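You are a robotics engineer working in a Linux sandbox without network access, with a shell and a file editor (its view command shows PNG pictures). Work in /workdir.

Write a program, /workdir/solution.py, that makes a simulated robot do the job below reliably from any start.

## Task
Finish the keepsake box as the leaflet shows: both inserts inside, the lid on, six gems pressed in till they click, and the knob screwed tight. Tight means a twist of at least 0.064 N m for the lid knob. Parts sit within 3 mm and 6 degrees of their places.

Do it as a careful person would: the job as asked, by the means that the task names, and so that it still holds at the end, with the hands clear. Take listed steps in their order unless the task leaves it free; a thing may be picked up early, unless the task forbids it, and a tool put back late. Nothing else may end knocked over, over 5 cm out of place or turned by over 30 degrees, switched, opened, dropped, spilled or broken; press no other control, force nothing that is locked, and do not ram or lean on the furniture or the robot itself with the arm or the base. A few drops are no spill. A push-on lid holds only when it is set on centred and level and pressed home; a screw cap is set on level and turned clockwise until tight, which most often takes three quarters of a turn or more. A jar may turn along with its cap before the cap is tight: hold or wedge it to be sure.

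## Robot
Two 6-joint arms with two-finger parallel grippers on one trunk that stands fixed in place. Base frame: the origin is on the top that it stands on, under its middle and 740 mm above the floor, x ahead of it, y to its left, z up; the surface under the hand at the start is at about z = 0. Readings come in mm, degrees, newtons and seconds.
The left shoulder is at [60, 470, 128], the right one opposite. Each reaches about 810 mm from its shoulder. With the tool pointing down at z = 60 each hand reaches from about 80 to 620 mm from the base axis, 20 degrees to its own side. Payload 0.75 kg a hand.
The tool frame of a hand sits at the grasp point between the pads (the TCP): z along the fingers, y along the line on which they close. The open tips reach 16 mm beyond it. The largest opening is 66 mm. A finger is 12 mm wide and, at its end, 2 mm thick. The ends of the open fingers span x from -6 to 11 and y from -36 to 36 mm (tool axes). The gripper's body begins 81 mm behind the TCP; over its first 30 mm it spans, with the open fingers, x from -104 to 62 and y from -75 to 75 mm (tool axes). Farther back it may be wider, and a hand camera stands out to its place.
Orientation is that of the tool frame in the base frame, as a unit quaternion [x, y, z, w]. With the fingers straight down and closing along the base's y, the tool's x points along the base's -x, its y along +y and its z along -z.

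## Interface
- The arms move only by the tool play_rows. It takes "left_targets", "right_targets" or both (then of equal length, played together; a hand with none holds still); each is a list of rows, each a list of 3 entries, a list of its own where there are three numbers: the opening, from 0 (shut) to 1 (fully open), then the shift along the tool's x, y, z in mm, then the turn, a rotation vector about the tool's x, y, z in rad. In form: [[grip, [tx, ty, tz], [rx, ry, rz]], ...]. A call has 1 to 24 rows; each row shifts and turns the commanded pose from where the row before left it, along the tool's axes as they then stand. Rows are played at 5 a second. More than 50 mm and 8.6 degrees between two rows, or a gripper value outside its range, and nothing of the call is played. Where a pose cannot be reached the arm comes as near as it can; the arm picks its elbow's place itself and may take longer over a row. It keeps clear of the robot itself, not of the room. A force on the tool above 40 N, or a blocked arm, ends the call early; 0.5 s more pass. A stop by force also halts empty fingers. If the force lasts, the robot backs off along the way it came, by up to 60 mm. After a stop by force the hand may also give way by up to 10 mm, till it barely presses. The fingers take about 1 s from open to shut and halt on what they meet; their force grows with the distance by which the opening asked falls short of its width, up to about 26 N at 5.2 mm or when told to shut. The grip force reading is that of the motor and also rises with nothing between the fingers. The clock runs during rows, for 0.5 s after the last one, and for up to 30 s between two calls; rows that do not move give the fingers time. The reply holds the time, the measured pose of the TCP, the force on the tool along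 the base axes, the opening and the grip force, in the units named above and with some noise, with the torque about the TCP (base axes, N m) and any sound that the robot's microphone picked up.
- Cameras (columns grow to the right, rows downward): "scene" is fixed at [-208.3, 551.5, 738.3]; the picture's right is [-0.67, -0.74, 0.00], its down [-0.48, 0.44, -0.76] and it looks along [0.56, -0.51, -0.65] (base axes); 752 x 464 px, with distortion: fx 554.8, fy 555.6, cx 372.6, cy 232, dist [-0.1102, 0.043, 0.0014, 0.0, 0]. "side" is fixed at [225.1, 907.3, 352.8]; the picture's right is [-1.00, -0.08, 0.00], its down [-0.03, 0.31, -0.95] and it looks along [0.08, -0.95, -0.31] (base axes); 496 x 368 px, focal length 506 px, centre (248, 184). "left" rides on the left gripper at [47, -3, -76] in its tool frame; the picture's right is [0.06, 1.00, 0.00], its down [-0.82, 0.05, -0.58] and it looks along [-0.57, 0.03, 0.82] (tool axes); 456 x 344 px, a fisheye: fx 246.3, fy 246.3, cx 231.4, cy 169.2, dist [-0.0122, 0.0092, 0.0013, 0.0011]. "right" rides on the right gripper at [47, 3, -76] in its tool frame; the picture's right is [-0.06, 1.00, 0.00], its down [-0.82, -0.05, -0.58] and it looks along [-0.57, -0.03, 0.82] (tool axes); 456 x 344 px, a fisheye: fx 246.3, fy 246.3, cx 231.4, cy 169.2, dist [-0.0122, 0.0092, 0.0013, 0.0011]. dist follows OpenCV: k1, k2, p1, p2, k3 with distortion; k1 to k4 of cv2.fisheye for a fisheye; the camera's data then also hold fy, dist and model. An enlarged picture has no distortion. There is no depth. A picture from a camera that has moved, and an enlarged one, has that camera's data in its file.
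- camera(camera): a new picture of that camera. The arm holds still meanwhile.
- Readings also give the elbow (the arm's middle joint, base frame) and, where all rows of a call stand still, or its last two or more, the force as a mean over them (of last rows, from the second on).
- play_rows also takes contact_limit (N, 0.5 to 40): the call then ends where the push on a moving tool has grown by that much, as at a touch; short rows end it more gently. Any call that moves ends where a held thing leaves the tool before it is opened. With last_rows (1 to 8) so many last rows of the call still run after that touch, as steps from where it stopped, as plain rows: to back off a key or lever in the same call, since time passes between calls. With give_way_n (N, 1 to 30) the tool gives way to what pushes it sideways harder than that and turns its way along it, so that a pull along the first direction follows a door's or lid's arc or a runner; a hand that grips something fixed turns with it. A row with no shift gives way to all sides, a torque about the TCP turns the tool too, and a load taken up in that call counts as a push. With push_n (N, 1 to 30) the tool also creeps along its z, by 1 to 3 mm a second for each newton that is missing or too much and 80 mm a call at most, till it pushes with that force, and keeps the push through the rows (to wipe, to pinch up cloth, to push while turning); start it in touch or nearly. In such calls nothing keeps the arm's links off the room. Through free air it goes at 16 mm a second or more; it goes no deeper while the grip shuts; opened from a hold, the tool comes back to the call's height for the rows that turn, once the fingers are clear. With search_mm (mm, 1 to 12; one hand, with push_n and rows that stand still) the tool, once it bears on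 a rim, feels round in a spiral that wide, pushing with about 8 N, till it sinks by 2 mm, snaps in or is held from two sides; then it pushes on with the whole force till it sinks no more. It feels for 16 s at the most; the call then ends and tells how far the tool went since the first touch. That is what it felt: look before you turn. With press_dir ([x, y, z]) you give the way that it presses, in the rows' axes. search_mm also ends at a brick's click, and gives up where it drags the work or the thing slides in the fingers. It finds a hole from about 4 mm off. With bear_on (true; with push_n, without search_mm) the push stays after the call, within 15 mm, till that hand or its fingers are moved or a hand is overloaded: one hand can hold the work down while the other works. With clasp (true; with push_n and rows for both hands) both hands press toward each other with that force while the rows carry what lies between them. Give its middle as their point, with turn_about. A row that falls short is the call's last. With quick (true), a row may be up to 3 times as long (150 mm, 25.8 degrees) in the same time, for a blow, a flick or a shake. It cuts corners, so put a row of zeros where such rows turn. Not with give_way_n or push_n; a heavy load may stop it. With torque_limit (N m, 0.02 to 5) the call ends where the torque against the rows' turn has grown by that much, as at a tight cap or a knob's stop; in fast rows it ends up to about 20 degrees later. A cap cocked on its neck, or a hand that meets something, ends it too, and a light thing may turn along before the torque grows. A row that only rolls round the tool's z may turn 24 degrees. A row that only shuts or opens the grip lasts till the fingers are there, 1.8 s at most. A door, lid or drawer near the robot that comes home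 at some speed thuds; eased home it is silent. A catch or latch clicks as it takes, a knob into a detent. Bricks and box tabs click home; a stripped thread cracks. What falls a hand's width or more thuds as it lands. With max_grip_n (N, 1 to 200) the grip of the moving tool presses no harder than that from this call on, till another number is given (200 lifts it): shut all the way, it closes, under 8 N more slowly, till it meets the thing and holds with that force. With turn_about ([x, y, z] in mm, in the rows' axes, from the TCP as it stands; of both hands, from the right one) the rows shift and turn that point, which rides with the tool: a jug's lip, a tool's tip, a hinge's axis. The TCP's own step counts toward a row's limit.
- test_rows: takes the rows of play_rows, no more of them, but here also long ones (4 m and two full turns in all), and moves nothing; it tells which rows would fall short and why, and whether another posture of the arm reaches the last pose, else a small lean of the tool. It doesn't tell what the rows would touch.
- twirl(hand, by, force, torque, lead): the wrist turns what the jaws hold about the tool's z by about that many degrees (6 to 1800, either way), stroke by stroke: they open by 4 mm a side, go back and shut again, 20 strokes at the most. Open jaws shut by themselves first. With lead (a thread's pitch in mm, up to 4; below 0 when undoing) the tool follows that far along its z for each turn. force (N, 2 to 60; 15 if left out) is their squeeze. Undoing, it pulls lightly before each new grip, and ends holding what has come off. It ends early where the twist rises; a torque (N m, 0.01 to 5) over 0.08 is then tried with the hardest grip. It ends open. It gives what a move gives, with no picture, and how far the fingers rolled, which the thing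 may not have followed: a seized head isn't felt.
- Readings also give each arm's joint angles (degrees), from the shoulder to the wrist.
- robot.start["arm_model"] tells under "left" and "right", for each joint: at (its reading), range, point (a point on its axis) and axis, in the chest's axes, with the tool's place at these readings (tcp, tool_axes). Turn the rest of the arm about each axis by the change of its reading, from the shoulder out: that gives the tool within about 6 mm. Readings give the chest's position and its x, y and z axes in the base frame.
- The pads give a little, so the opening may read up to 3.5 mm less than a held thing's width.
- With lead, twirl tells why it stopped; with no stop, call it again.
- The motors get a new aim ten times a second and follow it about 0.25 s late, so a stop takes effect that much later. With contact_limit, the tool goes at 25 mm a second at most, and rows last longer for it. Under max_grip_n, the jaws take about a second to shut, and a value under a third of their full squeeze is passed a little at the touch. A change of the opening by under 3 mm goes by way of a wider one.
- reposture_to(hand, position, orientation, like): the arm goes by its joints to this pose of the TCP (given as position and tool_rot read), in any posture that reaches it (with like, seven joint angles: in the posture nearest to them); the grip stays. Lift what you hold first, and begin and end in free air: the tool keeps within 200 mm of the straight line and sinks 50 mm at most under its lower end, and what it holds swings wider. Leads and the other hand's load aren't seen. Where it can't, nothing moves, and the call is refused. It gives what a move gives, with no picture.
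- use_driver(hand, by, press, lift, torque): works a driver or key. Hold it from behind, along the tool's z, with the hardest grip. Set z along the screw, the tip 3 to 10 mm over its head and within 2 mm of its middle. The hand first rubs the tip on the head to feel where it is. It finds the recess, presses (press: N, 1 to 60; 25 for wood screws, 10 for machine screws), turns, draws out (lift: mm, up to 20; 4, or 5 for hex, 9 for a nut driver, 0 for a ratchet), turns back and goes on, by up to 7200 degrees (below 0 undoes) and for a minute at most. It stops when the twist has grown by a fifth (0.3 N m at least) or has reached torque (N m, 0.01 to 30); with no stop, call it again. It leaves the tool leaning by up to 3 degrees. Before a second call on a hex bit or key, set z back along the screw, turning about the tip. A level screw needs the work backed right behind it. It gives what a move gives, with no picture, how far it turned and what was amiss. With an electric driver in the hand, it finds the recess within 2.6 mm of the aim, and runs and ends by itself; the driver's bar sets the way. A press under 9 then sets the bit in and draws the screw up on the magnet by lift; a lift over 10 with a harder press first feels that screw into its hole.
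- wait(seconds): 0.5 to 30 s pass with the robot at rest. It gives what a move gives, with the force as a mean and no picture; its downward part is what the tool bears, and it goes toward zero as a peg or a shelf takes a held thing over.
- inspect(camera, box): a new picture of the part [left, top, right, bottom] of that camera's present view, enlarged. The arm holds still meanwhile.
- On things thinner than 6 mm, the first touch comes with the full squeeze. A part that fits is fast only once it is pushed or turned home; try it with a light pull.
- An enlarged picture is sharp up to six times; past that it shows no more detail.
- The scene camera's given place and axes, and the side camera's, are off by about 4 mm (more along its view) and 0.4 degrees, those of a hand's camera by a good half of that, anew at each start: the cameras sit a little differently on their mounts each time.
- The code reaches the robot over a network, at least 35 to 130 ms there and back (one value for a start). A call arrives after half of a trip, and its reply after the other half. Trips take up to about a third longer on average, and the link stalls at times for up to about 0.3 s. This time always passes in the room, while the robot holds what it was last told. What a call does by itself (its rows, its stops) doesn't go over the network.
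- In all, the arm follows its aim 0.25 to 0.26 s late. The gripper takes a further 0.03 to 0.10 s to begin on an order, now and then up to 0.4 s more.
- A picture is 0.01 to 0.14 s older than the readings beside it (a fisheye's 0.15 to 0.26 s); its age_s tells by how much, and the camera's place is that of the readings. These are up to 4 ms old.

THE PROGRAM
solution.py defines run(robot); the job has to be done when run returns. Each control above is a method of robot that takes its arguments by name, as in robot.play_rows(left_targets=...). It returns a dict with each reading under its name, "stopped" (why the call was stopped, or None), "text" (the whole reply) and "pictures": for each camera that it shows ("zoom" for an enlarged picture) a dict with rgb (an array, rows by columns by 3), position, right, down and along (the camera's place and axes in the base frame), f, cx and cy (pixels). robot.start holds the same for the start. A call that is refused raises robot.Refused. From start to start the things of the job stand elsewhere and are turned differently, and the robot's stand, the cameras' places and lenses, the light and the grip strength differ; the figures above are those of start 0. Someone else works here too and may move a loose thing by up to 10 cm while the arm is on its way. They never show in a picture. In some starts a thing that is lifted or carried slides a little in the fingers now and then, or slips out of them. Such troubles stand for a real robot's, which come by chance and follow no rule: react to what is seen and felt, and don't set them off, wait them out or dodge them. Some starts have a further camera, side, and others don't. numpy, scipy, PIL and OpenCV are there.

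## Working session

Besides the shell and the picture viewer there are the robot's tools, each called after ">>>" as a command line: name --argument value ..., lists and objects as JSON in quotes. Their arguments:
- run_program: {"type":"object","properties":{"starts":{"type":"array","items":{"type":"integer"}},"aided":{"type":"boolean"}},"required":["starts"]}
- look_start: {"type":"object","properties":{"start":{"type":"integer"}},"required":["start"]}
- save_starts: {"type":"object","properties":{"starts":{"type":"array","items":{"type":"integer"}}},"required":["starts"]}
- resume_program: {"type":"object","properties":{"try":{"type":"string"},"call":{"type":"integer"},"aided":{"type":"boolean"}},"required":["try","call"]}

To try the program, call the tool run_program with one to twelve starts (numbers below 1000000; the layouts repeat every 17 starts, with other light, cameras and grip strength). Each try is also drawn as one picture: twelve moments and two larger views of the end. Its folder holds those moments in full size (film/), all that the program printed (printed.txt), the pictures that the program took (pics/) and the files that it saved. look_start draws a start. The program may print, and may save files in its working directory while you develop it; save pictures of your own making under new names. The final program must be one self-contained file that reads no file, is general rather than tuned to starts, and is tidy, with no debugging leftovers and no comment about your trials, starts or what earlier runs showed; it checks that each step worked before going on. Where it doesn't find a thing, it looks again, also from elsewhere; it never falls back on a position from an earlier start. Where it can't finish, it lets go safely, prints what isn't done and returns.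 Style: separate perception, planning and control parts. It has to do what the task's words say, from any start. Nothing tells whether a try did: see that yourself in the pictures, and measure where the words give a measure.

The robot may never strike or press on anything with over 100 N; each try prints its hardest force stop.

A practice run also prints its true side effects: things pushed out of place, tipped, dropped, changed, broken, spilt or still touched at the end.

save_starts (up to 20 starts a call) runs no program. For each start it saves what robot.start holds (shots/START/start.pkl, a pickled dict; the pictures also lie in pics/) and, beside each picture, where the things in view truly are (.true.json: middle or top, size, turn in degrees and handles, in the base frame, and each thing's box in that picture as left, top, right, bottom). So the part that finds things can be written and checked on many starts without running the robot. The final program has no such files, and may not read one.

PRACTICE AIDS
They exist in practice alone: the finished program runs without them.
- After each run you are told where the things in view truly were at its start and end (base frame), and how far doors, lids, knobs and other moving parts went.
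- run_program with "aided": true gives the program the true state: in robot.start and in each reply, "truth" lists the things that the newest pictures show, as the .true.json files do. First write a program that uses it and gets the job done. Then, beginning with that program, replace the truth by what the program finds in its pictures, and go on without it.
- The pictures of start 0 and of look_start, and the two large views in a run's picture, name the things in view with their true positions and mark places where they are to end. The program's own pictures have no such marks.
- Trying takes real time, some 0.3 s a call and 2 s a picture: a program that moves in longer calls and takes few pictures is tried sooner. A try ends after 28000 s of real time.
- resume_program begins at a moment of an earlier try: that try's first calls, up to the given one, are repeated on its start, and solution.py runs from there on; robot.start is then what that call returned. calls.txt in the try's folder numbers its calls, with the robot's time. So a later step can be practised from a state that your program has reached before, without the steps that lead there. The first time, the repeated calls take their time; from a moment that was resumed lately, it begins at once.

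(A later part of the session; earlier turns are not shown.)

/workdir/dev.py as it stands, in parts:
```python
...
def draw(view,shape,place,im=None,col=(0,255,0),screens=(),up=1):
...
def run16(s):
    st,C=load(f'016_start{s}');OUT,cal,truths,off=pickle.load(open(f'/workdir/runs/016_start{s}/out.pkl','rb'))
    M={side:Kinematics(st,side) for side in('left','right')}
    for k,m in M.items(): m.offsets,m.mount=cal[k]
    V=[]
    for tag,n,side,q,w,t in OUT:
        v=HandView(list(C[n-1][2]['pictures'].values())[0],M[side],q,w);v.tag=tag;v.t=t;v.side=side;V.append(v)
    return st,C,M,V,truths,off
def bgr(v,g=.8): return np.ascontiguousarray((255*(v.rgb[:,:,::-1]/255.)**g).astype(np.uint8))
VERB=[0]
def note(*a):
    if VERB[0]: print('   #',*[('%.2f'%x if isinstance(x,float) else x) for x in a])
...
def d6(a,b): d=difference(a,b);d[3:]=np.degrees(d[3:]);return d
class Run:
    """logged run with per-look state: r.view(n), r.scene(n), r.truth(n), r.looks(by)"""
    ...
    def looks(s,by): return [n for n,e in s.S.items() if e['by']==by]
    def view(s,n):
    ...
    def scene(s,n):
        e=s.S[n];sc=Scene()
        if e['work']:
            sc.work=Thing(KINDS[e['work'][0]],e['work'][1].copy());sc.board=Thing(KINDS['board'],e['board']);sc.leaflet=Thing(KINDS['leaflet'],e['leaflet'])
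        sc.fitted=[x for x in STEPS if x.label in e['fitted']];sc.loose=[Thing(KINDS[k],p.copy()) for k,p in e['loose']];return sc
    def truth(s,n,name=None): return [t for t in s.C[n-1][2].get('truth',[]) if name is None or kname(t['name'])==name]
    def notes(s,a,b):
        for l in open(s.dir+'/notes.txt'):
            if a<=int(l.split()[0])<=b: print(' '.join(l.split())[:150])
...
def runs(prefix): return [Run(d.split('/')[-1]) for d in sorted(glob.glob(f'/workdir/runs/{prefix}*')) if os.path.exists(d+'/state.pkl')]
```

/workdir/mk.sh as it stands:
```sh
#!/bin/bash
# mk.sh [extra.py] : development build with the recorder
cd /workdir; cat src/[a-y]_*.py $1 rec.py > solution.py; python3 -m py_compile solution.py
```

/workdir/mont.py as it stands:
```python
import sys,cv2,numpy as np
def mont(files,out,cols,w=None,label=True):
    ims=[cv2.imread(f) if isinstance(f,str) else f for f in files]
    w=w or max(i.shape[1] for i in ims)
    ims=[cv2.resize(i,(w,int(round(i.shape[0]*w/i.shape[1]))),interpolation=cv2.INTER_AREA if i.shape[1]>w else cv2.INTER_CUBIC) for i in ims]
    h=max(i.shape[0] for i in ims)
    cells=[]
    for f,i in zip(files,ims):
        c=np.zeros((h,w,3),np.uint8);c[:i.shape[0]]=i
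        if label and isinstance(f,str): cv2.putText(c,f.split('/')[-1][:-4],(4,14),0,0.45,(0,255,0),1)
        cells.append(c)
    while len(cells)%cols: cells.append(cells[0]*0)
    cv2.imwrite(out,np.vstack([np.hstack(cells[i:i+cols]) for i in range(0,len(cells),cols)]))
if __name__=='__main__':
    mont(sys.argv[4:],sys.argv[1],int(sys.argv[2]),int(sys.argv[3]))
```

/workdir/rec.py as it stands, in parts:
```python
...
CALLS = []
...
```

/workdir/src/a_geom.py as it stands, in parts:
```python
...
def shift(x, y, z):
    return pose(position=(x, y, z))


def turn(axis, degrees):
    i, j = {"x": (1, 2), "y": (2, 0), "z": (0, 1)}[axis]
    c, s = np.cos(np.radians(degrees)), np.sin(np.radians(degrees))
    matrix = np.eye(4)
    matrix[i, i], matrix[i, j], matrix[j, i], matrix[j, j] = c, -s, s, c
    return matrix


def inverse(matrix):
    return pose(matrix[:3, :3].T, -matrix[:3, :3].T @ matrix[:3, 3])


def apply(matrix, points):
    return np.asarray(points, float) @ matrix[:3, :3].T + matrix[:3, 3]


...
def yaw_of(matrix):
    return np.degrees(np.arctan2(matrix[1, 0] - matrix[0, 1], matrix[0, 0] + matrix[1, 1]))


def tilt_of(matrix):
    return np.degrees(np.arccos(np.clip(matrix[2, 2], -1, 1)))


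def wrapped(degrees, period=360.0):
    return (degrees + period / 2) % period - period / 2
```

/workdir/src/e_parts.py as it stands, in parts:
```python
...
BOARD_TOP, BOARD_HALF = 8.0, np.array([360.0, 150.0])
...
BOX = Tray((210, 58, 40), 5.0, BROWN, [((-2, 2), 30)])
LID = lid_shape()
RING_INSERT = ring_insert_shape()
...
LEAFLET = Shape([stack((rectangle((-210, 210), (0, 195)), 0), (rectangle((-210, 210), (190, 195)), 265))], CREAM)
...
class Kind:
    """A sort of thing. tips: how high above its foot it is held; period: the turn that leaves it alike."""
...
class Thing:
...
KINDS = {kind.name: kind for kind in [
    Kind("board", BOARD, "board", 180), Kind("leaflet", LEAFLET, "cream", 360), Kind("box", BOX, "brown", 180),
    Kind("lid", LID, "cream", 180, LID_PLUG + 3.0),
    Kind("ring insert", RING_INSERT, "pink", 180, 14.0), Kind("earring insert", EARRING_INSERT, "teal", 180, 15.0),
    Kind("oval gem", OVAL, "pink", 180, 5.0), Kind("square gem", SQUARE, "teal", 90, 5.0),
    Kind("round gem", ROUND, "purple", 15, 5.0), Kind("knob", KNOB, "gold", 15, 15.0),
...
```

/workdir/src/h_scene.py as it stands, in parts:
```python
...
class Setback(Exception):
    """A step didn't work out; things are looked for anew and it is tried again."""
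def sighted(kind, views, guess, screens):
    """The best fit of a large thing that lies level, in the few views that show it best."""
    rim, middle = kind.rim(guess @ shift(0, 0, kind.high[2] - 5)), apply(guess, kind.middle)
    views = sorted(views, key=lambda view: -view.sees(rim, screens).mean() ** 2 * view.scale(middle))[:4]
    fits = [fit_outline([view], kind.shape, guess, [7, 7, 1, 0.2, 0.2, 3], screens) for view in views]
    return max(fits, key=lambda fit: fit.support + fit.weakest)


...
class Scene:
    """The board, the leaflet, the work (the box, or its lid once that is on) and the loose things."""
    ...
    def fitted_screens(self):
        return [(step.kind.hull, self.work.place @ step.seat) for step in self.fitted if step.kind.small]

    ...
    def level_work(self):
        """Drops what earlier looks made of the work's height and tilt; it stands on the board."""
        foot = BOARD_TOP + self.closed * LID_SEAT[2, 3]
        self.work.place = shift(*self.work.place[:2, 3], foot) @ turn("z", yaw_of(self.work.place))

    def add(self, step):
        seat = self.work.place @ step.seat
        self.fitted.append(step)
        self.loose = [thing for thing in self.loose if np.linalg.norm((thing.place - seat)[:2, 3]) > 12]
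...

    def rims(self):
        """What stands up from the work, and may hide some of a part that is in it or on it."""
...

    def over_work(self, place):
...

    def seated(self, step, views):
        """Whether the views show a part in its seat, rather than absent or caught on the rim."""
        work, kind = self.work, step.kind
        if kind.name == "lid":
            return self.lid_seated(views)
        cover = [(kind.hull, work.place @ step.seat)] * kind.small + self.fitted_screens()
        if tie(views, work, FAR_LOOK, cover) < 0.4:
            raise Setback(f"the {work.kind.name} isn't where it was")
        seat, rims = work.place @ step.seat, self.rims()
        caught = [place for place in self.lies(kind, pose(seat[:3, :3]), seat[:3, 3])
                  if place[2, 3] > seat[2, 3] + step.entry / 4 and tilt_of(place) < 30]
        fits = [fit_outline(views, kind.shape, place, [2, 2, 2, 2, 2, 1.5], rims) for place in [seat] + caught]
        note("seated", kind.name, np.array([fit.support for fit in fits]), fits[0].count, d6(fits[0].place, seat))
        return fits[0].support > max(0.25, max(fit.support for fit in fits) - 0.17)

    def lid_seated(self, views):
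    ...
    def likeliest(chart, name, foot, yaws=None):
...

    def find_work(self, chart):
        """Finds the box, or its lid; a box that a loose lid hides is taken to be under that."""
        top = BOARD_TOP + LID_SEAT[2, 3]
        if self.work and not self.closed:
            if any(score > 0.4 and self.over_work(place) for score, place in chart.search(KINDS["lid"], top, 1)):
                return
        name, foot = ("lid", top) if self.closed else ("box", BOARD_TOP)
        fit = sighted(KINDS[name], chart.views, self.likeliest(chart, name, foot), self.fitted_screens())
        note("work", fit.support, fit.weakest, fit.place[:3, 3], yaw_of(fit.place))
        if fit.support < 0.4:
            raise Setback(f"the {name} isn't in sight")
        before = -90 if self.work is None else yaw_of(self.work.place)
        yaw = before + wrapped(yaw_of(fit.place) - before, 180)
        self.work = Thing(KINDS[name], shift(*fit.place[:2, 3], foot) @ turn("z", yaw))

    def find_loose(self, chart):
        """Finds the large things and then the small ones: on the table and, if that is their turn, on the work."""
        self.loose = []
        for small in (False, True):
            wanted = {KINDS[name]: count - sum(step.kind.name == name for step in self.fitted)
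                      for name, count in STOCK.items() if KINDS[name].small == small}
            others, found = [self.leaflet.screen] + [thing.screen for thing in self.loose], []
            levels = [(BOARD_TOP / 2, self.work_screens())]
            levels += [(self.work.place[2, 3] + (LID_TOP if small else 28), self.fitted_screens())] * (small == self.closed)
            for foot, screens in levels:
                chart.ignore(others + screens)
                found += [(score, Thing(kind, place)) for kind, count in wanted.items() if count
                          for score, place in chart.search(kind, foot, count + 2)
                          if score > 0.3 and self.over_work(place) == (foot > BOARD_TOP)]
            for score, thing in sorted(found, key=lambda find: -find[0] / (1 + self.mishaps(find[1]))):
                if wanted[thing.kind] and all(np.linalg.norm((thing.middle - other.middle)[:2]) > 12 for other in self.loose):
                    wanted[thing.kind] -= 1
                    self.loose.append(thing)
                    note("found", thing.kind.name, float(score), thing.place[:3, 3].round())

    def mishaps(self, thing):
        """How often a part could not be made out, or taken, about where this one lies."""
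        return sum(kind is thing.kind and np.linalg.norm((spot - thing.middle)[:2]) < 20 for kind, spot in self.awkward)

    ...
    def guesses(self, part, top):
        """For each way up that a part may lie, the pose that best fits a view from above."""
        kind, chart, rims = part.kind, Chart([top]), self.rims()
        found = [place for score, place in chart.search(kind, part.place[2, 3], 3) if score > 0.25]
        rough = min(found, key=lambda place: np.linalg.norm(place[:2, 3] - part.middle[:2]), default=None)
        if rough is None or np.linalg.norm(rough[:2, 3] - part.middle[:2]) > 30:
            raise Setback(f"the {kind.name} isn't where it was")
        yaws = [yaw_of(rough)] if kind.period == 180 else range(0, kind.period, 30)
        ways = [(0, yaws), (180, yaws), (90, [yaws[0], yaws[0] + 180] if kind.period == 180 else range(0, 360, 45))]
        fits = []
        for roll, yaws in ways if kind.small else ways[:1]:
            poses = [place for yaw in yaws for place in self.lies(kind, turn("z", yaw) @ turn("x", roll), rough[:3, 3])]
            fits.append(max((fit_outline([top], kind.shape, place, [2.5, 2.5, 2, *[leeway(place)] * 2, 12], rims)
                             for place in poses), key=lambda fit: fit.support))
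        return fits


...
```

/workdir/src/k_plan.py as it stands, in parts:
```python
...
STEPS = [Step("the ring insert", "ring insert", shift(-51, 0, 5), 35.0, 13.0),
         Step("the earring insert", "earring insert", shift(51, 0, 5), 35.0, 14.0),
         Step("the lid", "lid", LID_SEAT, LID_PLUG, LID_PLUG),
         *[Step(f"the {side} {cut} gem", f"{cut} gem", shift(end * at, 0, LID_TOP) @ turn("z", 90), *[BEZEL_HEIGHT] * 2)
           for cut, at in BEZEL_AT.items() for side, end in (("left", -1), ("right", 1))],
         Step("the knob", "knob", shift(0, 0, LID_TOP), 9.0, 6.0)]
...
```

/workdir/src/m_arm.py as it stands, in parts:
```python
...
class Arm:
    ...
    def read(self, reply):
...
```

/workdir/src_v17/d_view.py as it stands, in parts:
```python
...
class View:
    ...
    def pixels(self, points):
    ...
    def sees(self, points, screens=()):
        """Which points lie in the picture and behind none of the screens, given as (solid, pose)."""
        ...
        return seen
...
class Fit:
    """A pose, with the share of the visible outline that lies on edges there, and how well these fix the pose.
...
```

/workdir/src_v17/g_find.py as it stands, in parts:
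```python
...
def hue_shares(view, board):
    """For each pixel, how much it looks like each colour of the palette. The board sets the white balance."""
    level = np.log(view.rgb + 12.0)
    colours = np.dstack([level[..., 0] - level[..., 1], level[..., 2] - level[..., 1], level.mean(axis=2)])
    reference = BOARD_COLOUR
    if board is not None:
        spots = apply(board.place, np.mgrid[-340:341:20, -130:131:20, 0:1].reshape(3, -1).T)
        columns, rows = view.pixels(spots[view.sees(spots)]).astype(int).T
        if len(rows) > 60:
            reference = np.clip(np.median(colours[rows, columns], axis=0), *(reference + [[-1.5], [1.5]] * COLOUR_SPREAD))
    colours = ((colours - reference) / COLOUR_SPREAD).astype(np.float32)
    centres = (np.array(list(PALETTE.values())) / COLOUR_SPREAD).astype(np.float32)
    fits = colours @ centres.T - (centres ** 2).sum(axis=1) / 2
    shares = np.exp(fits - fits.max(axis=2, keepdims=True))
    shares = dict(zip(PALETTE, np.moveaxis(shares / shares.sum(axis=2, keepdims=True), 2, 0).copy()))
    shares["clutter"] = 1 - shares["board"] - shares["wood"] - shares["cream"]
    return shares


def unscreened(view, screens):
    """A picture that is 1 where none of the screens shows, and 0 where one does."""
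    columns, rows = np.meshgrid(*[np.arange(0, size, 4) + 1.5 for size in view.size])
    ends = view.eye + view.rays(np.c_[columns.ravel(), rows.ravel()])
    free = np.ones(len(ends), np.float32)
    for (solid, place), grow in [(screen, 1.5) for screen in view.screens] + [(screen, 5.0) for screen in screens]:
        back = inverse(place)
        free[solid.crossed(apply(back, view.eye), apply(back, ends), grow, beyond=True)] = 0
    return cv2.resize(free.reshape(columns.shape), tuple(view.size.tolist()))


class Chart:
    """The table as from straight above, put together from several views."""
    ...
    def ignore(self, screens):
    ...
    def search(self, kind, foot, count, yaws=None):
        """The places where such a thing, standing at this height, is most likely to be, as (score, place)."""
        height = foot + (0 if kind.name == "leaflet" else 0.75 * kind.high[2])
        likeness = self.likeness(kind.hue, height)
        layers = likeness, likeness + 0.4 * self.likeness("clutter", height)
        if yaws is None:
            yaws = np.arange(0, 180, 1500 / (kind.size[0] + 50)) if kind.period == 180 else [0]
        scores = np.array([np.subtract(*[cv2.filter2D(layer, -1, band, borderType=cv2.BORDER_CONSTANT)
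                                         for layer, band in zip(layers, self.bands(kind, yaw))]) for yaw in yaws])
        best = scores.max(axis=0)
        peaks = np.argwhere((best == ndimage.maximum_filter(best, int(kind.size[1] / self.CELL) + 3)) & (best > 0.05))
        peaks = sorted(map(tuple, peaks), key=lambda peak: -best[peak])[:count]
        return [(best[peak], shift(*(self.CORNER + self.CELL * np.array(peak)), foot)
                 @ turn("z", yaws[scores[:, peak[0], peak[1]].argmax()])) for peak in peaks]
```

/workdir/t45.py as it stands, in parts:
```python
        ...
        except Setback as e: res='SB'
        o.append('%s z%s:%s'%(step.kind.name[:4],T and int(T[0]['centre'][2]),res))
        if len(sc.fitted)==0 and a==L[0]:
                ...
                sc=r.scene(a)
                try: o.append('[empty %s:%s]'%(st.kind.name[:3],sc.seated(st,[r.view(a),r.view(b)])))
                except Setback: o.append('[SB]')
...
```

View /workdir/v/a.png

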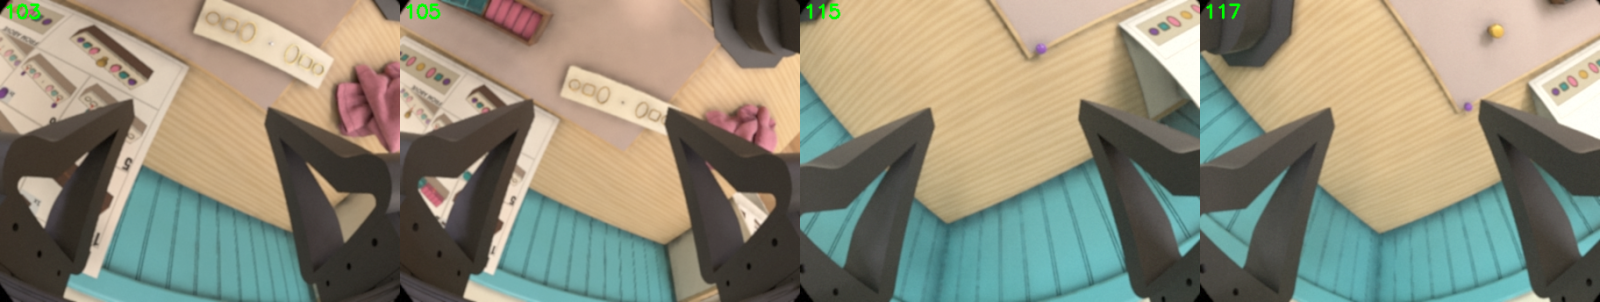

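```bash
cd /workdir && python3 - <<'E'
import re
def sub(f,a,b):
    s=open(f).read();assert s.count(a)==1,(f,a,s.count(a));open(f,'w').write(s.replace(a,b))
sub('src/g_find.py','borderType=cv2.BORDER_CONSTANT','borderType=cv2.BORDER_REPLICATE')
sub('src/g_find.py','''def unscreened(view, screens):''','''def coloured(view, kind, place):
    """How much of its own colour a view shows where a part's body would be."""
    body = apply(place, kind.middle + kind.size * np.mgrid[-3:4, -3:4, 1:2].reshape(3, -1).T / 12)
    columns, rows = view.pixels(body[view.sees(body)]).astype(int).T
    return hue_shares(view, None)[kind.hue][rows, columns].sum() / max(len(rows), 1)


def unscreened(view, screens):''')
sub('src/h_scene.py','''        note("seated", kind.name, np.array([fit.support for fit in fits]), fits[0].count, d6(fits[0].place, seat))
        return fits[0].support > max(0.25, max(fit.support for fit in fits) - 0.17)
''','''        note("seated", kind.name, np.array([fit.support for fit in fits]), fits[0].count, d6(fits[0].place, seat), np.array([coloured(view, kind, seat) for view in views]))
        present = max(coloured(view, kind, seat) for view in views) > 0.4
        return present and fits[0].support > max(0.25, max(fit.support for fit in fits) - 0.17)
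''')
sub('src/h_scene.py','''        if self.work and not self.closed:
            if any(score > 0.4 and self.over_work(place) for score, place in chart.search(KINDS["lid"], top, 1)):
                return
        name, foot = ("lid", top) if self.closed else ("box", BOARD_TOP)
        fit = sighted(KINDS[name], chart.views, self.likeliest(chart, name, foot), self.fitted_screens())
        note("work", fit.support, fit.weakest, fit.place[:3, 3], yaw_of(fit.place))
        if fit.support < 0.4:
            raise Setback(f"the {name} isn't in sight")
        before = -90 if self.work is None else yaw_of(self.work.place)
        yaw = before + wrapped(yaw_of(fit.place) - before, 180)
        self.work = Thing(KINDS[name], shift(*fit.place[:2, 3], foot) @ turn("z", yaw))
''','''        kind, foot = (KINDS["lid"], top) if self.closed else (KINDS["box"], BOARD_TOP)
        guesses = [place for _, place in chart.search(kind, foot, 3)]
        if self.work:
            self.level_work()
            guesses.append(self.work.place)
            lids = [] if self.closed else chart.search(KINDS["lid"], top, 1)
            if any(score > 0.3 and self.over_work(place) for score, place in lids):
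                return
        fit = max((sighted(kind, chart.views, guess, self.fitted_screens()) for guess in guesses),
                  key=lambda fit: fit.support + fit.weakest, default=Fit(None))
        if fit.support < 0.4:
            raise Setback(f"the {kind.name} isn't in sight")
        note("work", fit.support, fit.weakest, fit.place[:3, 3], yaw_of(fit.place))
        before = -90 if self.work is None else yaw_of(self.work.place)
        yaw = before + wrapped(yaw_of(fit.place) - before, 180)
        self.work = Thing(kind, shift(*fit.place[:2, 3], foot) @ turn("z", yaw))
''')
sub('src/h_scene.py','''            for score, thing in sorted(found, key=lambda find: -find[0] / (1 + self.mishaps(find[1]))):
''','''            for score, thing in sorted(found, key=lambda find: -find[0] / self.doubt(find[1])):
''')
sub('src/h_scene.py','''    def mishaps(self, thing):''','''    def doubt(self, thing):
        """A find counts for less far from the board, and where earlier ones came to nothing."""
        beyond = np.abs(apply(inverse(self.board.place), thing.middle)[:2]) - BOARD_HALF
        return 1 + (max(beyond.max(), 0) / 150) ** 2 + self.mishaps(thing)

    def mishaps(self, thing):''')
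E
cat >> t45.py <<'E'
E
sed -i 's/^R=runs(.018.);VERB\[0\]=0/R=runs("018");VERB[0]=0;CO=[];_c=coloured\ndef coloured(*a):\n    v=_c(*a);CO.append(v);return v\nimport dev;dev.coloured=coloured/' t45.py
sed -i "s/o.append('%s z%s:%s'%(step.kind.name\[:4\],T and int(T\[0\]\['centre'\]\[2\]),res))/o.append('%s z%s:%s'%(step.kind.name[:4],T and int(T[0]['centre'][2]),res)+str(np.round(CO[:2],2)));CO.clear()/; s/sc.seated(st,\[r.view(a),r.view(b)\])))/sc.seated(st,[r.view(a),r.view(b)]))+str(np.round(CO[:2],2)));CO.clear()/" t45.py
python3 t45.py 2>&1 | grep -v 'gem\|knob'
```

```text
51 ring z26:True[1.   0.86] [empty ear:False][0. 0.] [empty lid:False][] ring z26:True[1.   0.84] earr z37:False[1.   0.71] lid z54:True[]
52 ring z26:True[1.   0.58] [empty ear:False][0. 0.] [empty lid:False][] earr z25:True[1.   0.82] lid z54:True[]
54 ring z26:True[1.   0.78] [empty ear:False][0. 0.] [empty lid:False][] ring z26:True[1.   0.84] earr z25:True[0.86 0.73] lid z54:True[]
55 ring z26:True[1.   0.86] [empty ear:False][0. 0.] [empty lid:False][] ring z26:True[1.   0.86] ring z26:True[1.   0.86] ring z26:True[1.   0.86] ring z26:True[1.   0.85]
57 ring z26:True[1.   0.88] [empty ear:False][0. 0.] [empty lid:False][] earr z25:True[0.87 0.65] lid z54:True[]
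58 ring z26:True[1.   0.86] [empty ear:False][0. 0.] [empty lid:False][] earr z41:False[0.99 0.51] earr z41:False[0.86 0.65] lid z20:False[] lid z20:False[] lid z20:False[] lid z20:False[]
59 ring z26:True[1.   0.71] [empty ear:False][0. 0.] [empty lid:False][] earr z25:True[1.   0.57] lid z54:True[] lid z54:False[]
60 ring z26:True[1.   0.86] [empty ear:False][0. 0.] [empty lid:False][] earr z25:True[1.   0.42] lid z54:True[]
62 ring z26:True[1.   0.84] [empty ear:False][0. 0.] [empty lid:False][] earr z25:True[1.   0.68] lid z54:True[]
64 ring z26:True[1.   0.85] [empty ear:False][0. 0.] [empty lid:False][] ring z26:False[0.86 0.86] ring z26:True[1.   0.86] earr z25:True[0.88 0.71] lid z54:True[]
65 ring z26:True[1.   0.65] [empty ear:False][0. 0.] [empty lid:False][] earr z25:True[0.92 0.7 ] lid z54:True[]
67 ring z26:True[1.   0.86] [empty ear:False][0. 0.] [empty lid:False][] earr z25:True[1.  0.5] lid z54:True[]
018_start58 [101 103 105 107 109 113 115 117 119 121] 1
   # work 0.54 0.43 [324.17  89.14   8.05] 90.89
   # found earring insert 0.60 [324.  36.  36.]
   # found lid 0.46 [360. 372.   4.]
5.772907972335815
018_start51 [154 156 158 160 162 165 167 169 171 173] 2
   # found lid 0.43 [374.  38.  36.]
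4.764110326766968
018_start59 [140 142 144 146 148 152 154 156 158 160] 2
   # found lid 0.38 [324.  92.  36.]
5.138249635696411
018_start55 [57 59 61 63 65 69 71 73 75 77] 0
   # work 0.72 0.68 [373.12  41.94   7.73] -90.78
   # found earring insert 0.84 [ 422. -394.    4.]
   # found lid 0.50 [272. 134.   4.]
   # found ring insert 0.48 [368. 104.  36.]
7.004797697067261
018_start62 [ 5  7  9 11 13 16 18 20 22 24] 0
   # work 0.81 0.75 [372.56 -59.9    7.96] -89.74
   # found ring insert 0.92 [280. 198.   4.]
   # found earring insert 0.88 [ 292. -392.    4.]
   # found lid 0.54 [478. 254.   4.]
6.521948337554932
```

```bash
cd /workdir && cat > t46.py <<'E'
from dev import *
VERB[0]=1
r=Run('018_start64');L=r.looks('sits');a,b=L[2:4];sc=r.scene(a);V=[r.view(a),r.view(b)];print(sc.seated(STEPS[0],V),r.truth(b,'ring insert'),r.truth(b,'box'))
ims=[]
for v in V:
    im=bgr(v);draw(v,BOX,sc.work.place,im);draw(v,RING_INSERT,sc.work.place@STEPS[0].seat,im,(255,255,0),sc.rims());ims.append(im)
mont(ims,'v/a.png',2,600)
VERB[0]=0
import dev
for r in runs('018'):
    L=r.looks('sits')
    for a,b in zip(L[::2],L[1::2]):
        sc=r.scene(a);step=STEPS[len(sc.fitted)]
        if step.kind.name=='lid': continue
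        out=[];dev.note=lambda *a: out.append(a)
        sc.seated(step,[r.view(a),r.view(b)]);print(r.name[-2:],int(r.truth(b,step.kind.name)[0]['centre'][2]),*out[-1][1:5])
E
rm -f v/a.png; python3 t46.py
```

```text
   # tie [0.55 0.55] [-2.17 -0.05 -1.36] [-0.48 -5.19  0.15]
   # seated ring insert [0.17 0.19 0.15 0.21 0.25 0.13] 145 [-0.86  0.11  2.49  0.57 -0.8  -0.  ] [0.86 0.86]
False [{'name': 'ring insert', 'centre': [321.0, 138.0, 26.0], 'size': [96.0, 46.0, 24.0], 'yaw': -90.0, 'tilt': 0, 'foot_top_z': [14.0, 38.0]}] [{'name': 'keepsake box', 'centre': [320.0, 87.0, 28.0], 'size': [210.0, 58.0, 40.0], 'yaw': -90.0, 'tilt': 0, 'foot_top_z': [8.0, 48.0]}]
51 26 ring insert [0.54 0.35 0.44 0.24 0.41] 145 [ 1.9  -3.08  2.49  0.22  0.35 -0.23]
51 26 ring insert [0.48 0.16 0.34 0.36 0.4 ] 188 [ 1.25 -0.29  1.41 -0.31 -0.07 -0.03]
51 37 earring insert [0.31 0.83 0.31 0.29 0.39] 278 [ 0.28  2.88  1.5  -0.8  -0.22  0.32]
52 26 ring insert [0.53 0.42 0.42 0.31 0.54] 106 [ 0.83 -0.91  0.99  0.15 -0.32  0.08]
52 25 earring insert [0.76 0.38 0.54 0.25 0.26 0.44 0.31] 280 [ 0.62  0.3   0.42  0.18  0.52 -0.01]
54 26 ring insert [0.55 0.22 0.5  0.32 0.36 0.33] 151 [ 1.82 -2.93  3.73  0.32 -0.55  0.62]
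54 26 ring insert [0.58 0.1  0.42 0.24 0.36 0.26] 127 [-1.95 -1.59  4.16 -0.61  0.09 -0.41]
54 25 earring insert [0.67 0.4  0.34 0.22 0.41 0.31] 207 [ 0.69  0.29  0.72 -0.31 -0.02 -0.27]
55 26 ring insert [0.5  0.34 0.45 0.19 0.31 0.39 0.42] 147 [ 0.8  -3.96  1.59  0.34  0.29 -0.18]
55 26 ring insert [0.62 0.21 0.37 0.28 0.36 0.33 0.26] 149 [-1.06 -3.25  3.46  0.02 -0.32 -0.11]
55 26 ring insert [0.51 0.27 0.37 0.27 0.33 0.42 0.25] 147 [ 1.71 -1.17  0.62 -0.49  0.49 -0.02]
55 26 ring insert [0.64 0.27 0.4  0.26 0.37 0.44 0.26] 152 [-1.16 -3.05  3.5  -0.2   0.08 -0.26]
55 26 ring insert [0.62 0.27 0.37 0.27 0.35 0.44 0.25] 150 [-1.13 -3.02  3.48 -0.19  0.01 -0.27]
57 26 ring insert [0.6  0.33 0.37 0.21 0.45 0.43] 131 [ 1.2  -1.73  3.41 -0.76  0.02  0.32]
57 25 earring insert [0.67 0.39 0.22 0.38 0.29] 204 [-0.61 -1.04  0.95  0.06 -1.48  0.1 ]
58 26 ring insert [0.37 0.25 0.42 0.21 0.11] 175 [ 0.83 -0.37  2.37 -0.39  0.76  0.04]
58 41 earring insert [0.44 0.37 0.31 0.79 0.34] 262 [-0.69 -3.55 -0.33 -0.69 -1.37 -1.03]
58 41 earring insert [0.44 0.35 0.32 0.26 0.76 0.33] 222 [-0.82 -4.06 -0.84 -0.63 -0.98 -0.89]
59 26 ring insert [0.44 0.38 0.51 0.26 0.37 0.33 0.45] 119 [ 1.62  0.13  1.15 -0.22  0.33 -0.16]
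59 25 earring insert [0.76 0.4  0.39 0.19 0.37 0.3 ] 279 [ 0.52  1.02  1.19  0.34 -0.61 -0.1 ]
60 26 ring insert [0.54 0.33 0.56 0.22 0.28 0.26] 128 [ 1.44  0.67  2.25 -0.16 -0.51  0.22]
60 25 earring insert [0.73 0.3  0.46 0.17 0.4  0.34] 344 [ 0.97 -0.14 -0.51  0.22 -2.33 -0.11]
62 26 ring insert [0.5  0.48 0.45 0.28 0.41 0.48 0.51] 116 [ 1.25 -1.15  1.12  0.18 -0.01  0.22]
62 25 earring insert [0.72 0.33 0.44 0.33 0.26 0.45 0.28] 304 [-0.66 -0.23  0.75 -0.23 -0.39 -0.1 ]
64 26 ring insert [0.37 0.3  0.44 0.22 0.24] 145 [ 0.92 -1.04  2.11 -0.11  0.62  0.01]
64 26 ring insert [0.17 0.19 0.15 0.21 0.25 0.13] 145 [-0.86  0.11  2.49  0.57 -0.8  -0.  ]
64 26 ring insert [0.48 0.26 0.38 0.29 0.27] 148 [-1.18 -0.96  3.21  0.06  0.14  0.13]
64 25 earring insert [0.49 0.41 0.23 0.36 0.28] 187 [-0.14 -0.49  0.53  0.99 -2.78 -0.16]
65 26 ring insert [0.45 0.45 0.44 0.22 0.45] 146 [ 1.61 -1.33  1.13  0.05  0.26  0.17]
65 25 earring insert [0.77 0.37 0.24 0.34 0.31] 287 [ 0.54 -0.24  0.72  0.15 -0.92  0.03]
67 26 ring insert [0.45 0.34 0.43 0.2  0.3  0.39] 161 [ 0.98 -1.72  3.73  0.49 -0.34 -0.01]
67 25 earring insert [0.7  0.34 0.33 0.22 0.36 0.22] 269 [-0.27  1.27  1.44  0.39  1.8   0.3 ]
```

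View /workdir/v/a.png

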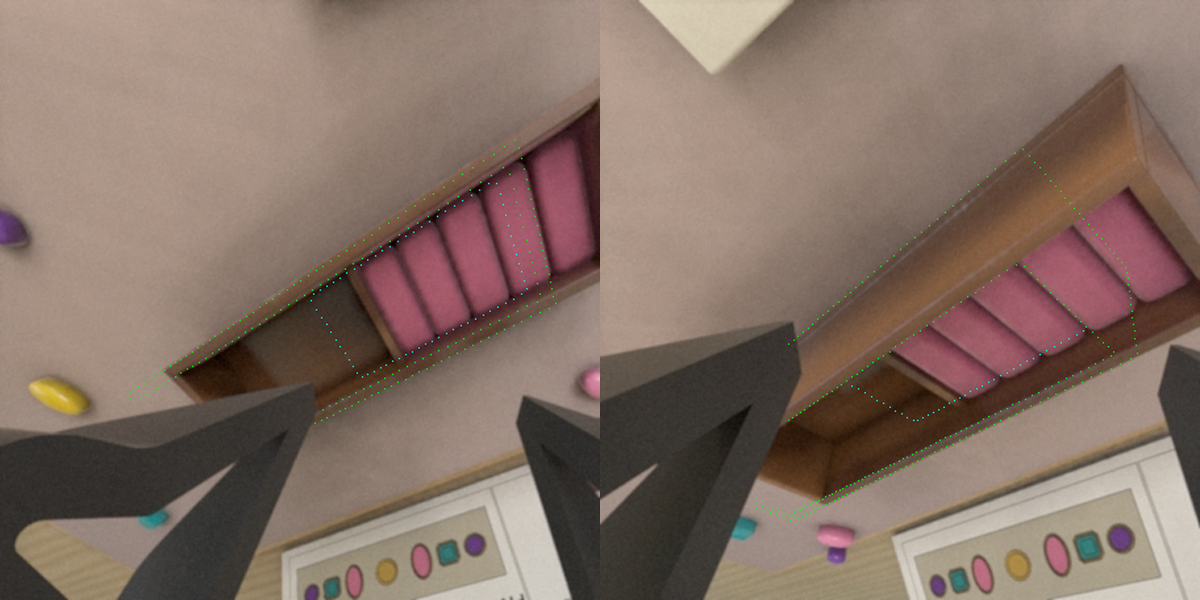

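```bash
cd /workdir && python3 - <<'E'
def sub(f,a,b):
    s=open(f).read();assert s.count(a)==1,(f,a,s.count(a));open(f,'w').write(s.replace(a,b))
sub('src/g_find.py','''    return shares
''','''    shares["box and inserts"] = shares["brown"] + shares["pink"] + shares["teal"]
    return shares
''')
sub('src/e_parts.py','''Kind("leaflet", LEAFLET, "cream", 360), Kind("box", BOX, "brown", 180),
    Kind("lid",''','''Kind("leaflet", LEAFLET, "cream", 360),
    Kind("box", BOX, "box and inserts", 180), Kind("lid",''')
E
cat > t47.py <<'E'
from dev import *
import time
for r in runs('018'):
    S=r.looks('survey');groups=np.split(S,np.where(np.diff(S)>12)[0]+1);o=[]
    for g in groups[:3]:
        g=g[:10];sc=r.scene(max(g[0],r.looks('examine')[0]));ch=Chart([r.view(n) for n in g],sc.board);ch.ignore([sc.leaflet.screen])
        T=[t for n in g for t in r.truth(n,'box')][0]['centre']
        f=ch.search(KINDS['box'],8,3);sc.work=None
        try: sc.find_work(ch);e=(sc.work.place[:2,3]-T[:2]).round()
        except Setback: e='SB'
        o.append('%s %s %s |'%([round(float(s),2) for s,_ in f],(f[0][1][:2,3]-T[:2]).round(),e))
    print(r.name[-2:],*o)
E
time python3 t47.py
```

```text
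51 [0.58, 0.26, 0.26] [ 6. -5.] [ 4. -0.] | [0.53, 0.25, 0.22] [  5. -15.] [ 5. -0.] | [0.36, 0.21, 0.14] [ 333. -241.] SB |
52 [0.65, 0.27, 0.26] [ 0. -5.] [-0. -0.] | [0.2, 0.17, 0.16] [-12. -22.] [-53.  28.] |
54 [0.58, 0.26, 0.24] [ 4. -9.] [1. 2.] | [0.5, 0.25, 0.22] [  2. -15.] [ 2. -1.] | [0.21, 0.18, 0.14] [329. 180.] SB |
55 [0.58, 0.26, 0.23] [4. 1.] [1. 6.] | [0.54, 0.2, 0.19] [ 4. 11.] [3. 6.] |
57 [0.62, 0.33, 0.3] [-4. -5.] [-6.  1.] | [0.28, 0.19, 0.17] [-16. -18.] SB |
58 [0.67, 0.35, 0.28] [ 6. -5.] [ 4. -3.] | [0.57, 0.21, 0.2] [ 2. -3.] [4. 2.] | [0.62, 0.21, 0.18] [ 6. -5.] [ 5. -8.] |
59 [0.54, 0.24, 0.23] [ 2. -5.] [ 0. -0.] | [0.25, 0.22, 0.22] [ 224. -261.] [ 233. -257.] |
60 [0.47, 0.27, 0.24] [-2. -9.] [-2.  1.] | [0.16, 0.16, 0.14] [-66. 487.] SB |
62 [0.61, 0.24, 0.24] [4. 3.] [3. 3.] | [0.2, 0.17, 0.16] [-10.  21.] SB |
64 [0.66, 0.28, 0.22] [ 0. -7.] [-1. -5.] | [0.61, 0.23, 0.21] [ 2. -5.] [-0. -2.] | [0.64, 0.22, 0.22] [ 2. -5.] [ 0. -4.] |
65 [0.65, 0.24, 0.24] [4. 1.] [0. 9.] | [0.22, 0.19, 0.15] [ -7. -11.] SB |
67 [0.69, 0.33, 0.3] [ 6. -5.] [ 6. -2.] | [0.18, 0.17, 0.16] [-48. 475.] SB |
real	0m46.753s
user	0m52.952s
sys	0m0.835s
```

```bash
cd /workdir && grep -l guesses t*.py; cat t36.py; python3 - <<'E'
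from dev import *
st,C,M,V,truths,off=run16(40)
print([(v.tag,v.t and v.t['name']) for v in V][8:30]);print(V[14].t)
E
```

```text
t36.py
from dev import *
import time
for s in map(int,sys.argv[1:]):
    st,C,M,V,truths,off=run16(s);SV=[v for v in V if v.tag=='survey']
    cal={k:m.offsets.copy() for k,m in M.items()}
    for m in M.values(): m.offsets=np.zeros(6)
    for v in V: v.refresh()
    t0=time.time();sc=Scene();VERB[0]=1;sc.take_in(SV);print(s,'t',time.time()-t0,[m.offsets-cal[k] for k,m in M.items()])
    for v in V: v.refresh()
    for top,low in zip(V,V[1:]):
        if top.tag=='top':
            t=top.t;k=KINDS[t['name'].replace('lid ','')];part=min([p for p in sc.loose if p.kind is k],key=lambda p:np.linalg.norm(p.middle-t['centre']))
            t0=time.time()
            try: F=sc.guesses(part,top)
            except Setback as e: print(e);continue
            S=[side_support(k,f,[low]) for f in F]
            print('%-11s %3d'%(k.name,t['tilt']),'top',np.array([f.support for f in F]),'low',np.array(S),'tilts',np.array([tilt_of(f.place) for f in F]).round(),'z %.1f/%.0f'%(apply(F[np.argmax(S)].place,k.middle)[2],t['centre'][2]),'%.1fs'%(time.time()-t0))
[('survey', None), ('survey', None), ('top', 'square gem'), ('low', 'square gem'), ('top', 'round gem'), ('low', 'round gem'), ('top', 'square gem'), ('low', 'square gem'), ('top', 'oval gem'), ('low', 'oval gem'), ('top', 'round gem'), ('low', 'round gem'), ('top', 'lid knob'), ('low', 'lid knob'), ('top', 'oval gem'), ('low', 'oval gem')]
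{'name': 'square gem', 'centre': [333.0, -208.0, 14.0], 'size': [16.0, 16.0, 13.0], 'yaw': -147.0, 'tilt': 0, 'foot_top_z': [8.0, 21.0]}
```

```bash
cd /workdir && sed -i 's/side_support(k,f,\[low\])/side_support(k,f,low,sc.screens(part))/; s/VERB\[0\]=1;sc.take_in(SV);print(s,.*/sc.take_in(SV);print(s)/; s/            t0=time.time()$/            t0=time.time()/' t36.py && sed -i "s/            print('%-11s/            tot=np.array([f.support for f in F])+S;best=F[np.argmax(tot)]\n            if t['tilt']>3 or tilt_of(best.place)>3 or np.diff(np.sort(tot))[-1]<0.15: print('%-11s/" t36.py && (python3 t36.py 40 42 43 > /tmp/a.txt & python3 t36.py 45 48 50 > /tmp/b.txt; wait; cat /tmp/a.txt /tmp/b.txt)
cat > t48.py <<'E'
from dev import *
import time
for r in runs('018'):
    o=[]
    for n in r.looks('examine')[:6]:
        sc=r.scene(n);k=STEPS[len(sc.fitted)].kind;P=[p for p in sc.loose if p.kind is k];T=r.truth(n,k.name)
        if not P or not T or k.small: continue
        t0=time.time()
        try: f=sc.guesses(P[0],r.view(n))[0]
        except Setback: o.append('SB');continue
        o.append('%s %.2f t%d/%d dz%+d|'%(k.name[:3],f.support,tilt_of(f.place),T[0]['tilt'],(apply(f.place,k.middle)-T[0]['centre'])[2]))
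    print(r.name[-2:],*o,'%.1f'%(time.time()-t0))
E
python3 t48.py
```

```text
40
oval gem      0 top [0.56 0.58 0.31] low [0.74 0.57 0.44] tilts [  0. 180.  97.] z 5.6/6 0.5s
oval gem     90 top [0.33 0.36 0.97] low [0.37 0.27 0.2 ] tilts [ 29. 148.  89.] z 8.7/8 0.6s
42
round gem   180 top [0.67 0.77 0.46] low [0.55 0.96 0.38] tilts [  0. 179.  95.] z 3.2/6 0.5s
oval gem      0 top [0.58 0.56 0.35] low [0.73 0.64 0.52] tilts [  0. 180.  96.] z 15.6/14 0.6s
43
oval gem     32 top [0.76 0.75 0.39] low [0.53 0.57 0.38] tilts [ 32. 149.  90.] z 10.2/12 1.0s
square gem  180 top [0.52 0.52 0.59] low [0.53 0.62 0.43] tilts [  0. 180.  93.] z 2.2/6 0.7s
oval gem      0 top [0.61 0.6  0.34] low [0.62 0.53 0.22] tilts [  0. 180.  84.] z 12.8/14 0.4s
45
oval gem    180 top [0.63 0.63 0.31] low [0.52 0.75 0.44] tilts [  1. 180.  96.] z 4.6/6 0.4s
48
round gem   180 top [0.67 0.73 0.43] low [0.62 0.92 0.45] tilts [  0. 180.  92.] z 2.4/6 0.5s
50
oval gem     31 top [0.71 0.68 0.48] low [0.59 0.53 0.27] tilts [ 30. 151. 100.] z 15.5/11 0.6s
the square gem isn't where it was
oval gem      0 top [0.59 0.59 0.33] low [0.67 0.61 0.35] tilts [  0. 180.  97.] z 16.0/14 0.6s
51 rin 0.81 t0/0 dz+3| ear 0.88 t0/0 dz+0| lid 0.86 t0/0 dz-2| 0.7
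52 rin 0.69 t0/0 dz-1| ear 0.95 t5/6 dz+0| lid 0.91 t0/0 dz-2| 0.7
54 rin 0.68 t0/0 dz-1| ear 0.87 t0/0 dz+0| lid 0.37 t0/0 dz-2| 0.8
55 rin 0.59 t0/0 dz+1| SB SB SB SB 0.4
57 rin 0.64 t0/0 dz-2| ear 0.90 t0/0 dz+1| lid 0.90 t0/0 dz-2| 0.7
58 rin 0.69 t0/0 dz+3| ear 0.79 t8/8 dz+0| lid 0.85 t0/0 dz-1| 0.7
59 rin 0.81 t0/0 dz+3| ear 0.96 t0/0 dz+1| lid 0.90 t1/0 dz+0| 0.7
60 rin 0.76 t0/0 dz+3| ear 0.92 t0/0 dz+0| lid 0.93 t0/0 dz+0| 0.7
62 rin 0.61 t0/0 dz+0| ear 0.83 t0/0 dz+0| lid 0.97 t0/0 dz+0| 0.7
64 rin 0.75 t0/0 dz+4| SB ear 0.90 t7/8 dz+0| lid 0.84 t0/0 dz+0| 0.7
65 rin 0.81 t0/0 dz+3| ear 0.55 t0/0 dz+0| lid 0.37 t0/0 dz-1| 0.7
67 rin 0.73 t0/0 dz+3| ear 0.96 t0/0 dz+2| lid 0.82 t0/0 dz-2| 0.7
```

```bash
cd /workdir && cat > t46.py <<'E'
from dev import *
ims=[]
for nm in ('018_start54','018_start65'):
    r=Run(nm)
    for n in r.looks('examine')[:6]:
        sc=r.scene(n);k=STEPS[len(sc.fitted)].kind
        if k.name!='lid': continue
        P=[p for p in sc.loose if p.kind is k];v=r.view(n);f=sc.guesses(P[0],v)[0];print(f.support,f.weakest,apply(f.place,k.middle),yaw_of(f.place),r.truth(n,'lid'));r.notes(n,n+8)
        ims.append(draw(v,LID,f.place,bgr(v)))
mont(ims,'v/a.png',2,600)
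E
rm -f v/a.png; python3 t46.py
```

```text
0.37280938193402396 0.18222233532363366 [271.22 241.54  17.9 ] 157.20867420901357 [{'name': 'keepsake box lid', 'centre': [261.0, 245.0, 20.0], 'size': [210.0, 58.0, 23.0], 'yaw': -23.0, 'tilt': 0, 'foot_top_z': [8.0, 31.0]}]
130 examine lid left [0.37] [0.05]
130 lies [271.22 241.54 17.9 ] 0.05 157.21
130 PLAN the lid left 180 0 True 0.36 [377.83 35.67 42. ] 0.00
132 fit lid 0.93 0.90 594 [-7.68 1.96 0.46 0.38 -0.16 -0.17]
133 poised 1 0.31 [-0.1 -0.25 -0.01]
134 fit lid 0.82 0.79 1228 [ 0.11 -0.57 -0.16 -0.25 0.05 0.07]
134 poised 0 0.69 [ 0.17 -0.28 -0.08]
137 lowered [-0.84 1.87 -0.66 0.52 0.09 -0.12]
138 gripped 57.50 58.00
0.368541935354725 0.17764372861327674 [337.08 361.86  18.98] 176.79128831056644 [{'name': 'keepsake box lid', 'centre': [332.0, 353.0, 20.0], 'size': [210.0, 58.0, 23.0], 'yaw': 176.0, 'tilt': 0, 'foot_top_z': [8.0, 31.0]}]
89 examine lid left [0.37] [0.35]
89 lies [337.08 361.86 18.98] 0.35 176.79
89 PLAN the lid left 180 0 True 0.17 [367.9 46.62 42. ] 0.00
91 fit lid 0.96 0.95 587 [-5.96 -0.65 0.17 -0.35 0.06 -0.12]
92 poised 1 1.08 [-0.92 0.39 0.12]
93 fit lid 0.90 0.86 1214 [ 0.35 0.02 -0.21 0.05 -0.09 0.02]
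94 poised 1 0.79 [-0.32 -0.26 -0.28]
96 lowered [-0.33 -0.42 -0.82 -0.11 -0.29 -0.37]
97 gripped 57.40 58.00
```

View /workdir/v/a.png

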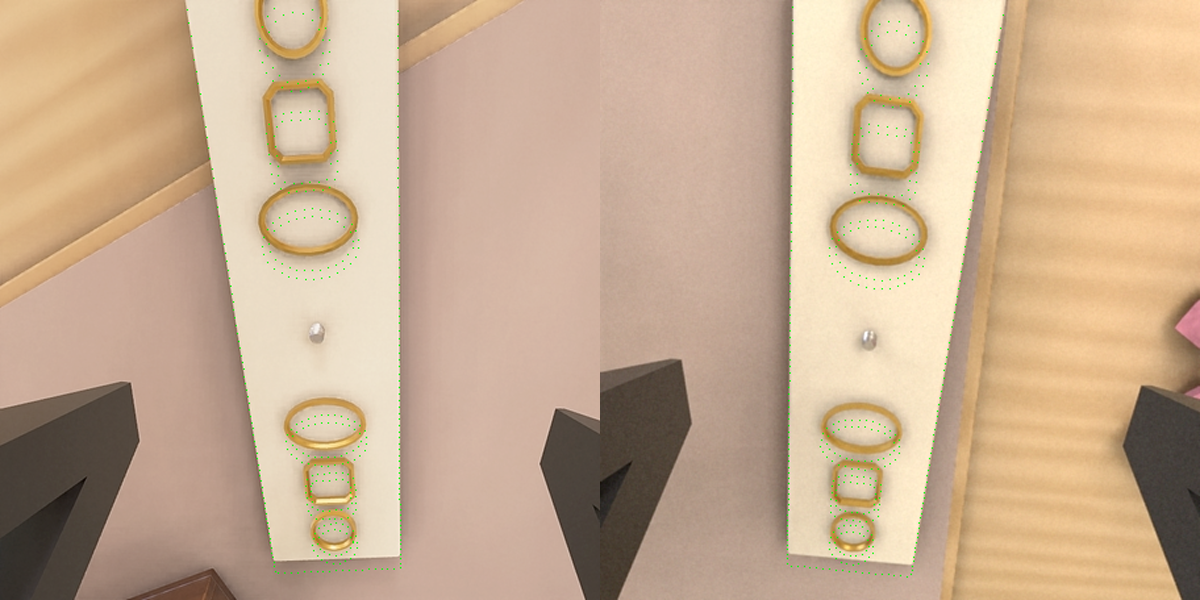

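```bash
cd /workdir && python3 - <<'E'
def sub(f,a,b):
    s=open(f).read();assert s.count(a)==1,(f,a,s.count(a));open(f,'w').write(s.replace(a,b))
sub('src/h_scene.py','''        fits = []
        for roll''','''        fits, slack = [], 2.1 + kind.size[0] / 50
        for roll''')
sub('src/h_scene.py','[2.5, 2.5, 2, *[leeway','[slack, slack, 2, *[leeway')
E
python3 t48.py | cut -c1-90
cat >> rec.py <<'E'
_seated = Scene.seated
def seated2(s, step, views):
    v = _seated(s, step, views)
    T = [t for t in CALLS[-1][2].get('truth', []) if t['name'].endswith(step.kind.name)]
    if T:
        seat = s.work.place @ step.seat
        t = min(T, key=lambda t: np.linalg.norm(np.array(t['centre'])[:2] - seat[:2, 3]))
        note('SEATED?', step.label, v, t['centre'], t['tilt'], t['yaw'])
    return v
Scene.seated = seated2
E
./mk.sh; cat > undef.py <<'E'
import ast,builtins,sys,symtable
src=open(sys.argv[1]).read();top=symtable.symtable(src,'s','exec');G={s.get_name() for s in top.get_symbols() if s.is_assigned() or s.is_imported() or s.is_namespace()}
used=set()
def walk(t):
    for s in t.get_symbols():
        n=s.get_name()
        if s.is_referenced() and (s.is_global() or t is top):
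            used.add(n)
            if n not in G and not hasattr(builtins,n): print('undefined',n,'in',t.get_name())
        if t.get_type()=='function' and s.is_local() and not s.is_referenced() and not n.startswith(('_','.')) and n!='self' and not any(n in [x.get_name() for x in c.get_symbols() if x.is_free()] for c in t.get_children()): print('unused local',n,'in',t.get_name())
    for c in t.get_children(): walk(c)
walk(top);print('unused globals',G-used)
tree=ast.parse(src);attrs={n.attr for n in ast.walk(tree) if isinstance(n,ast.Attribute) and isinstance(n.ctx,ast.Load)}
print('unused methods',[f.name for c in tree.body if isinstance(c,ast.ClassDef) for f in c.body if isinstance(f,ast.FunctionDef) and f.name not in attrs and not f.name.startswith('__')])
print('unused attrs',{n.attr for n in ast.walk(tree) if isinstance(n,ast.Attribute) and isinstance(n.ctx,ast.Store)}-attrs)
E
python3 undef.py solution.py
```

```text
51 rin 0.81 t0/0 dz+3| ear 0.88 t0/0 dz+0| lid 0.86 t0/0 dz-2| 0.7
52 rin 0.69 t0/0 dz-1| ear 0.95 t5/6 dz+0| lid 0.91 t0/0 dz-2| 0.8
54 rin 0.64 t0/0 dz-1| ear 0.86 t0/0 dz+0| lid 0.94 t0/0 dz-1| 0.8
55 rin 0.59 t0/0 dz+2| SB SB SB SB 0.4
57 rin 0.83 t0/0 dz+4| ear 0.90 t0/0 dz+1| lid 0.90 t0/0 dz-2| 0.7
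58 rin 0.68 t0/0 dz+3| ear 0.80 t8/8 dz+0| lid 0.85 t0/0 dz-1| 0.8
59 rin 0.80 t0/0 dz+3| ear 0.96 t0/0 dz+1| lid 0.90 t1/0 dz+0| 0.8
60 rin 0.76 t0/0 dz+4| ear 0.92 t0/0 dz+0| lid 0.93 t0/0 dz+0| 0.7
62 rin 0.63 t0/0 dz+0| ear 0.86 t0/0 dz+0| lid 0.97 t0/0 dz+0| 0.8
64 rin 0.75 t0/0 dz+4| SB ear 0.90 t7/8 dz+0| lid 0.85 t0/0 dz+0| 0.7
65 rin 0.83 t0/0 dz+4| ear 0.87 t0/0 dz+2| lid 0.95 t0/0 dz-1| 0.8
67 rin 0.73 t0/0 dz+3| ear 0.96 t0/0 dz+2| lid 0.83 t0/0 dz-1| 0.8
unused local y in block
unused local z in block
unused local eye in flat_outline
unused local levels in finger
unused local end in __init__
unused local tool in fingers
unused local width in fingers
unused local board in __init__
unused local screens in ignore
unused local layers in search
unused local spread in tie
unused local screens in tie
unused local but in screens
unused local rims in seated
unused local foot in find_loose
unused local roll in guesses
unused local half in hand_points
unused local inner in hand_points
unused local outer in hand_points
unused local cost in takes
unused local work in seat_vantages
unused local earlier in side_vantage
unused local mirror in survey_poses
unused local out in survey_poses
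unused local twist in survey_poses
unused local change in glide
unused globals set()
unused methods ['on_level']
unused attrs set()
```

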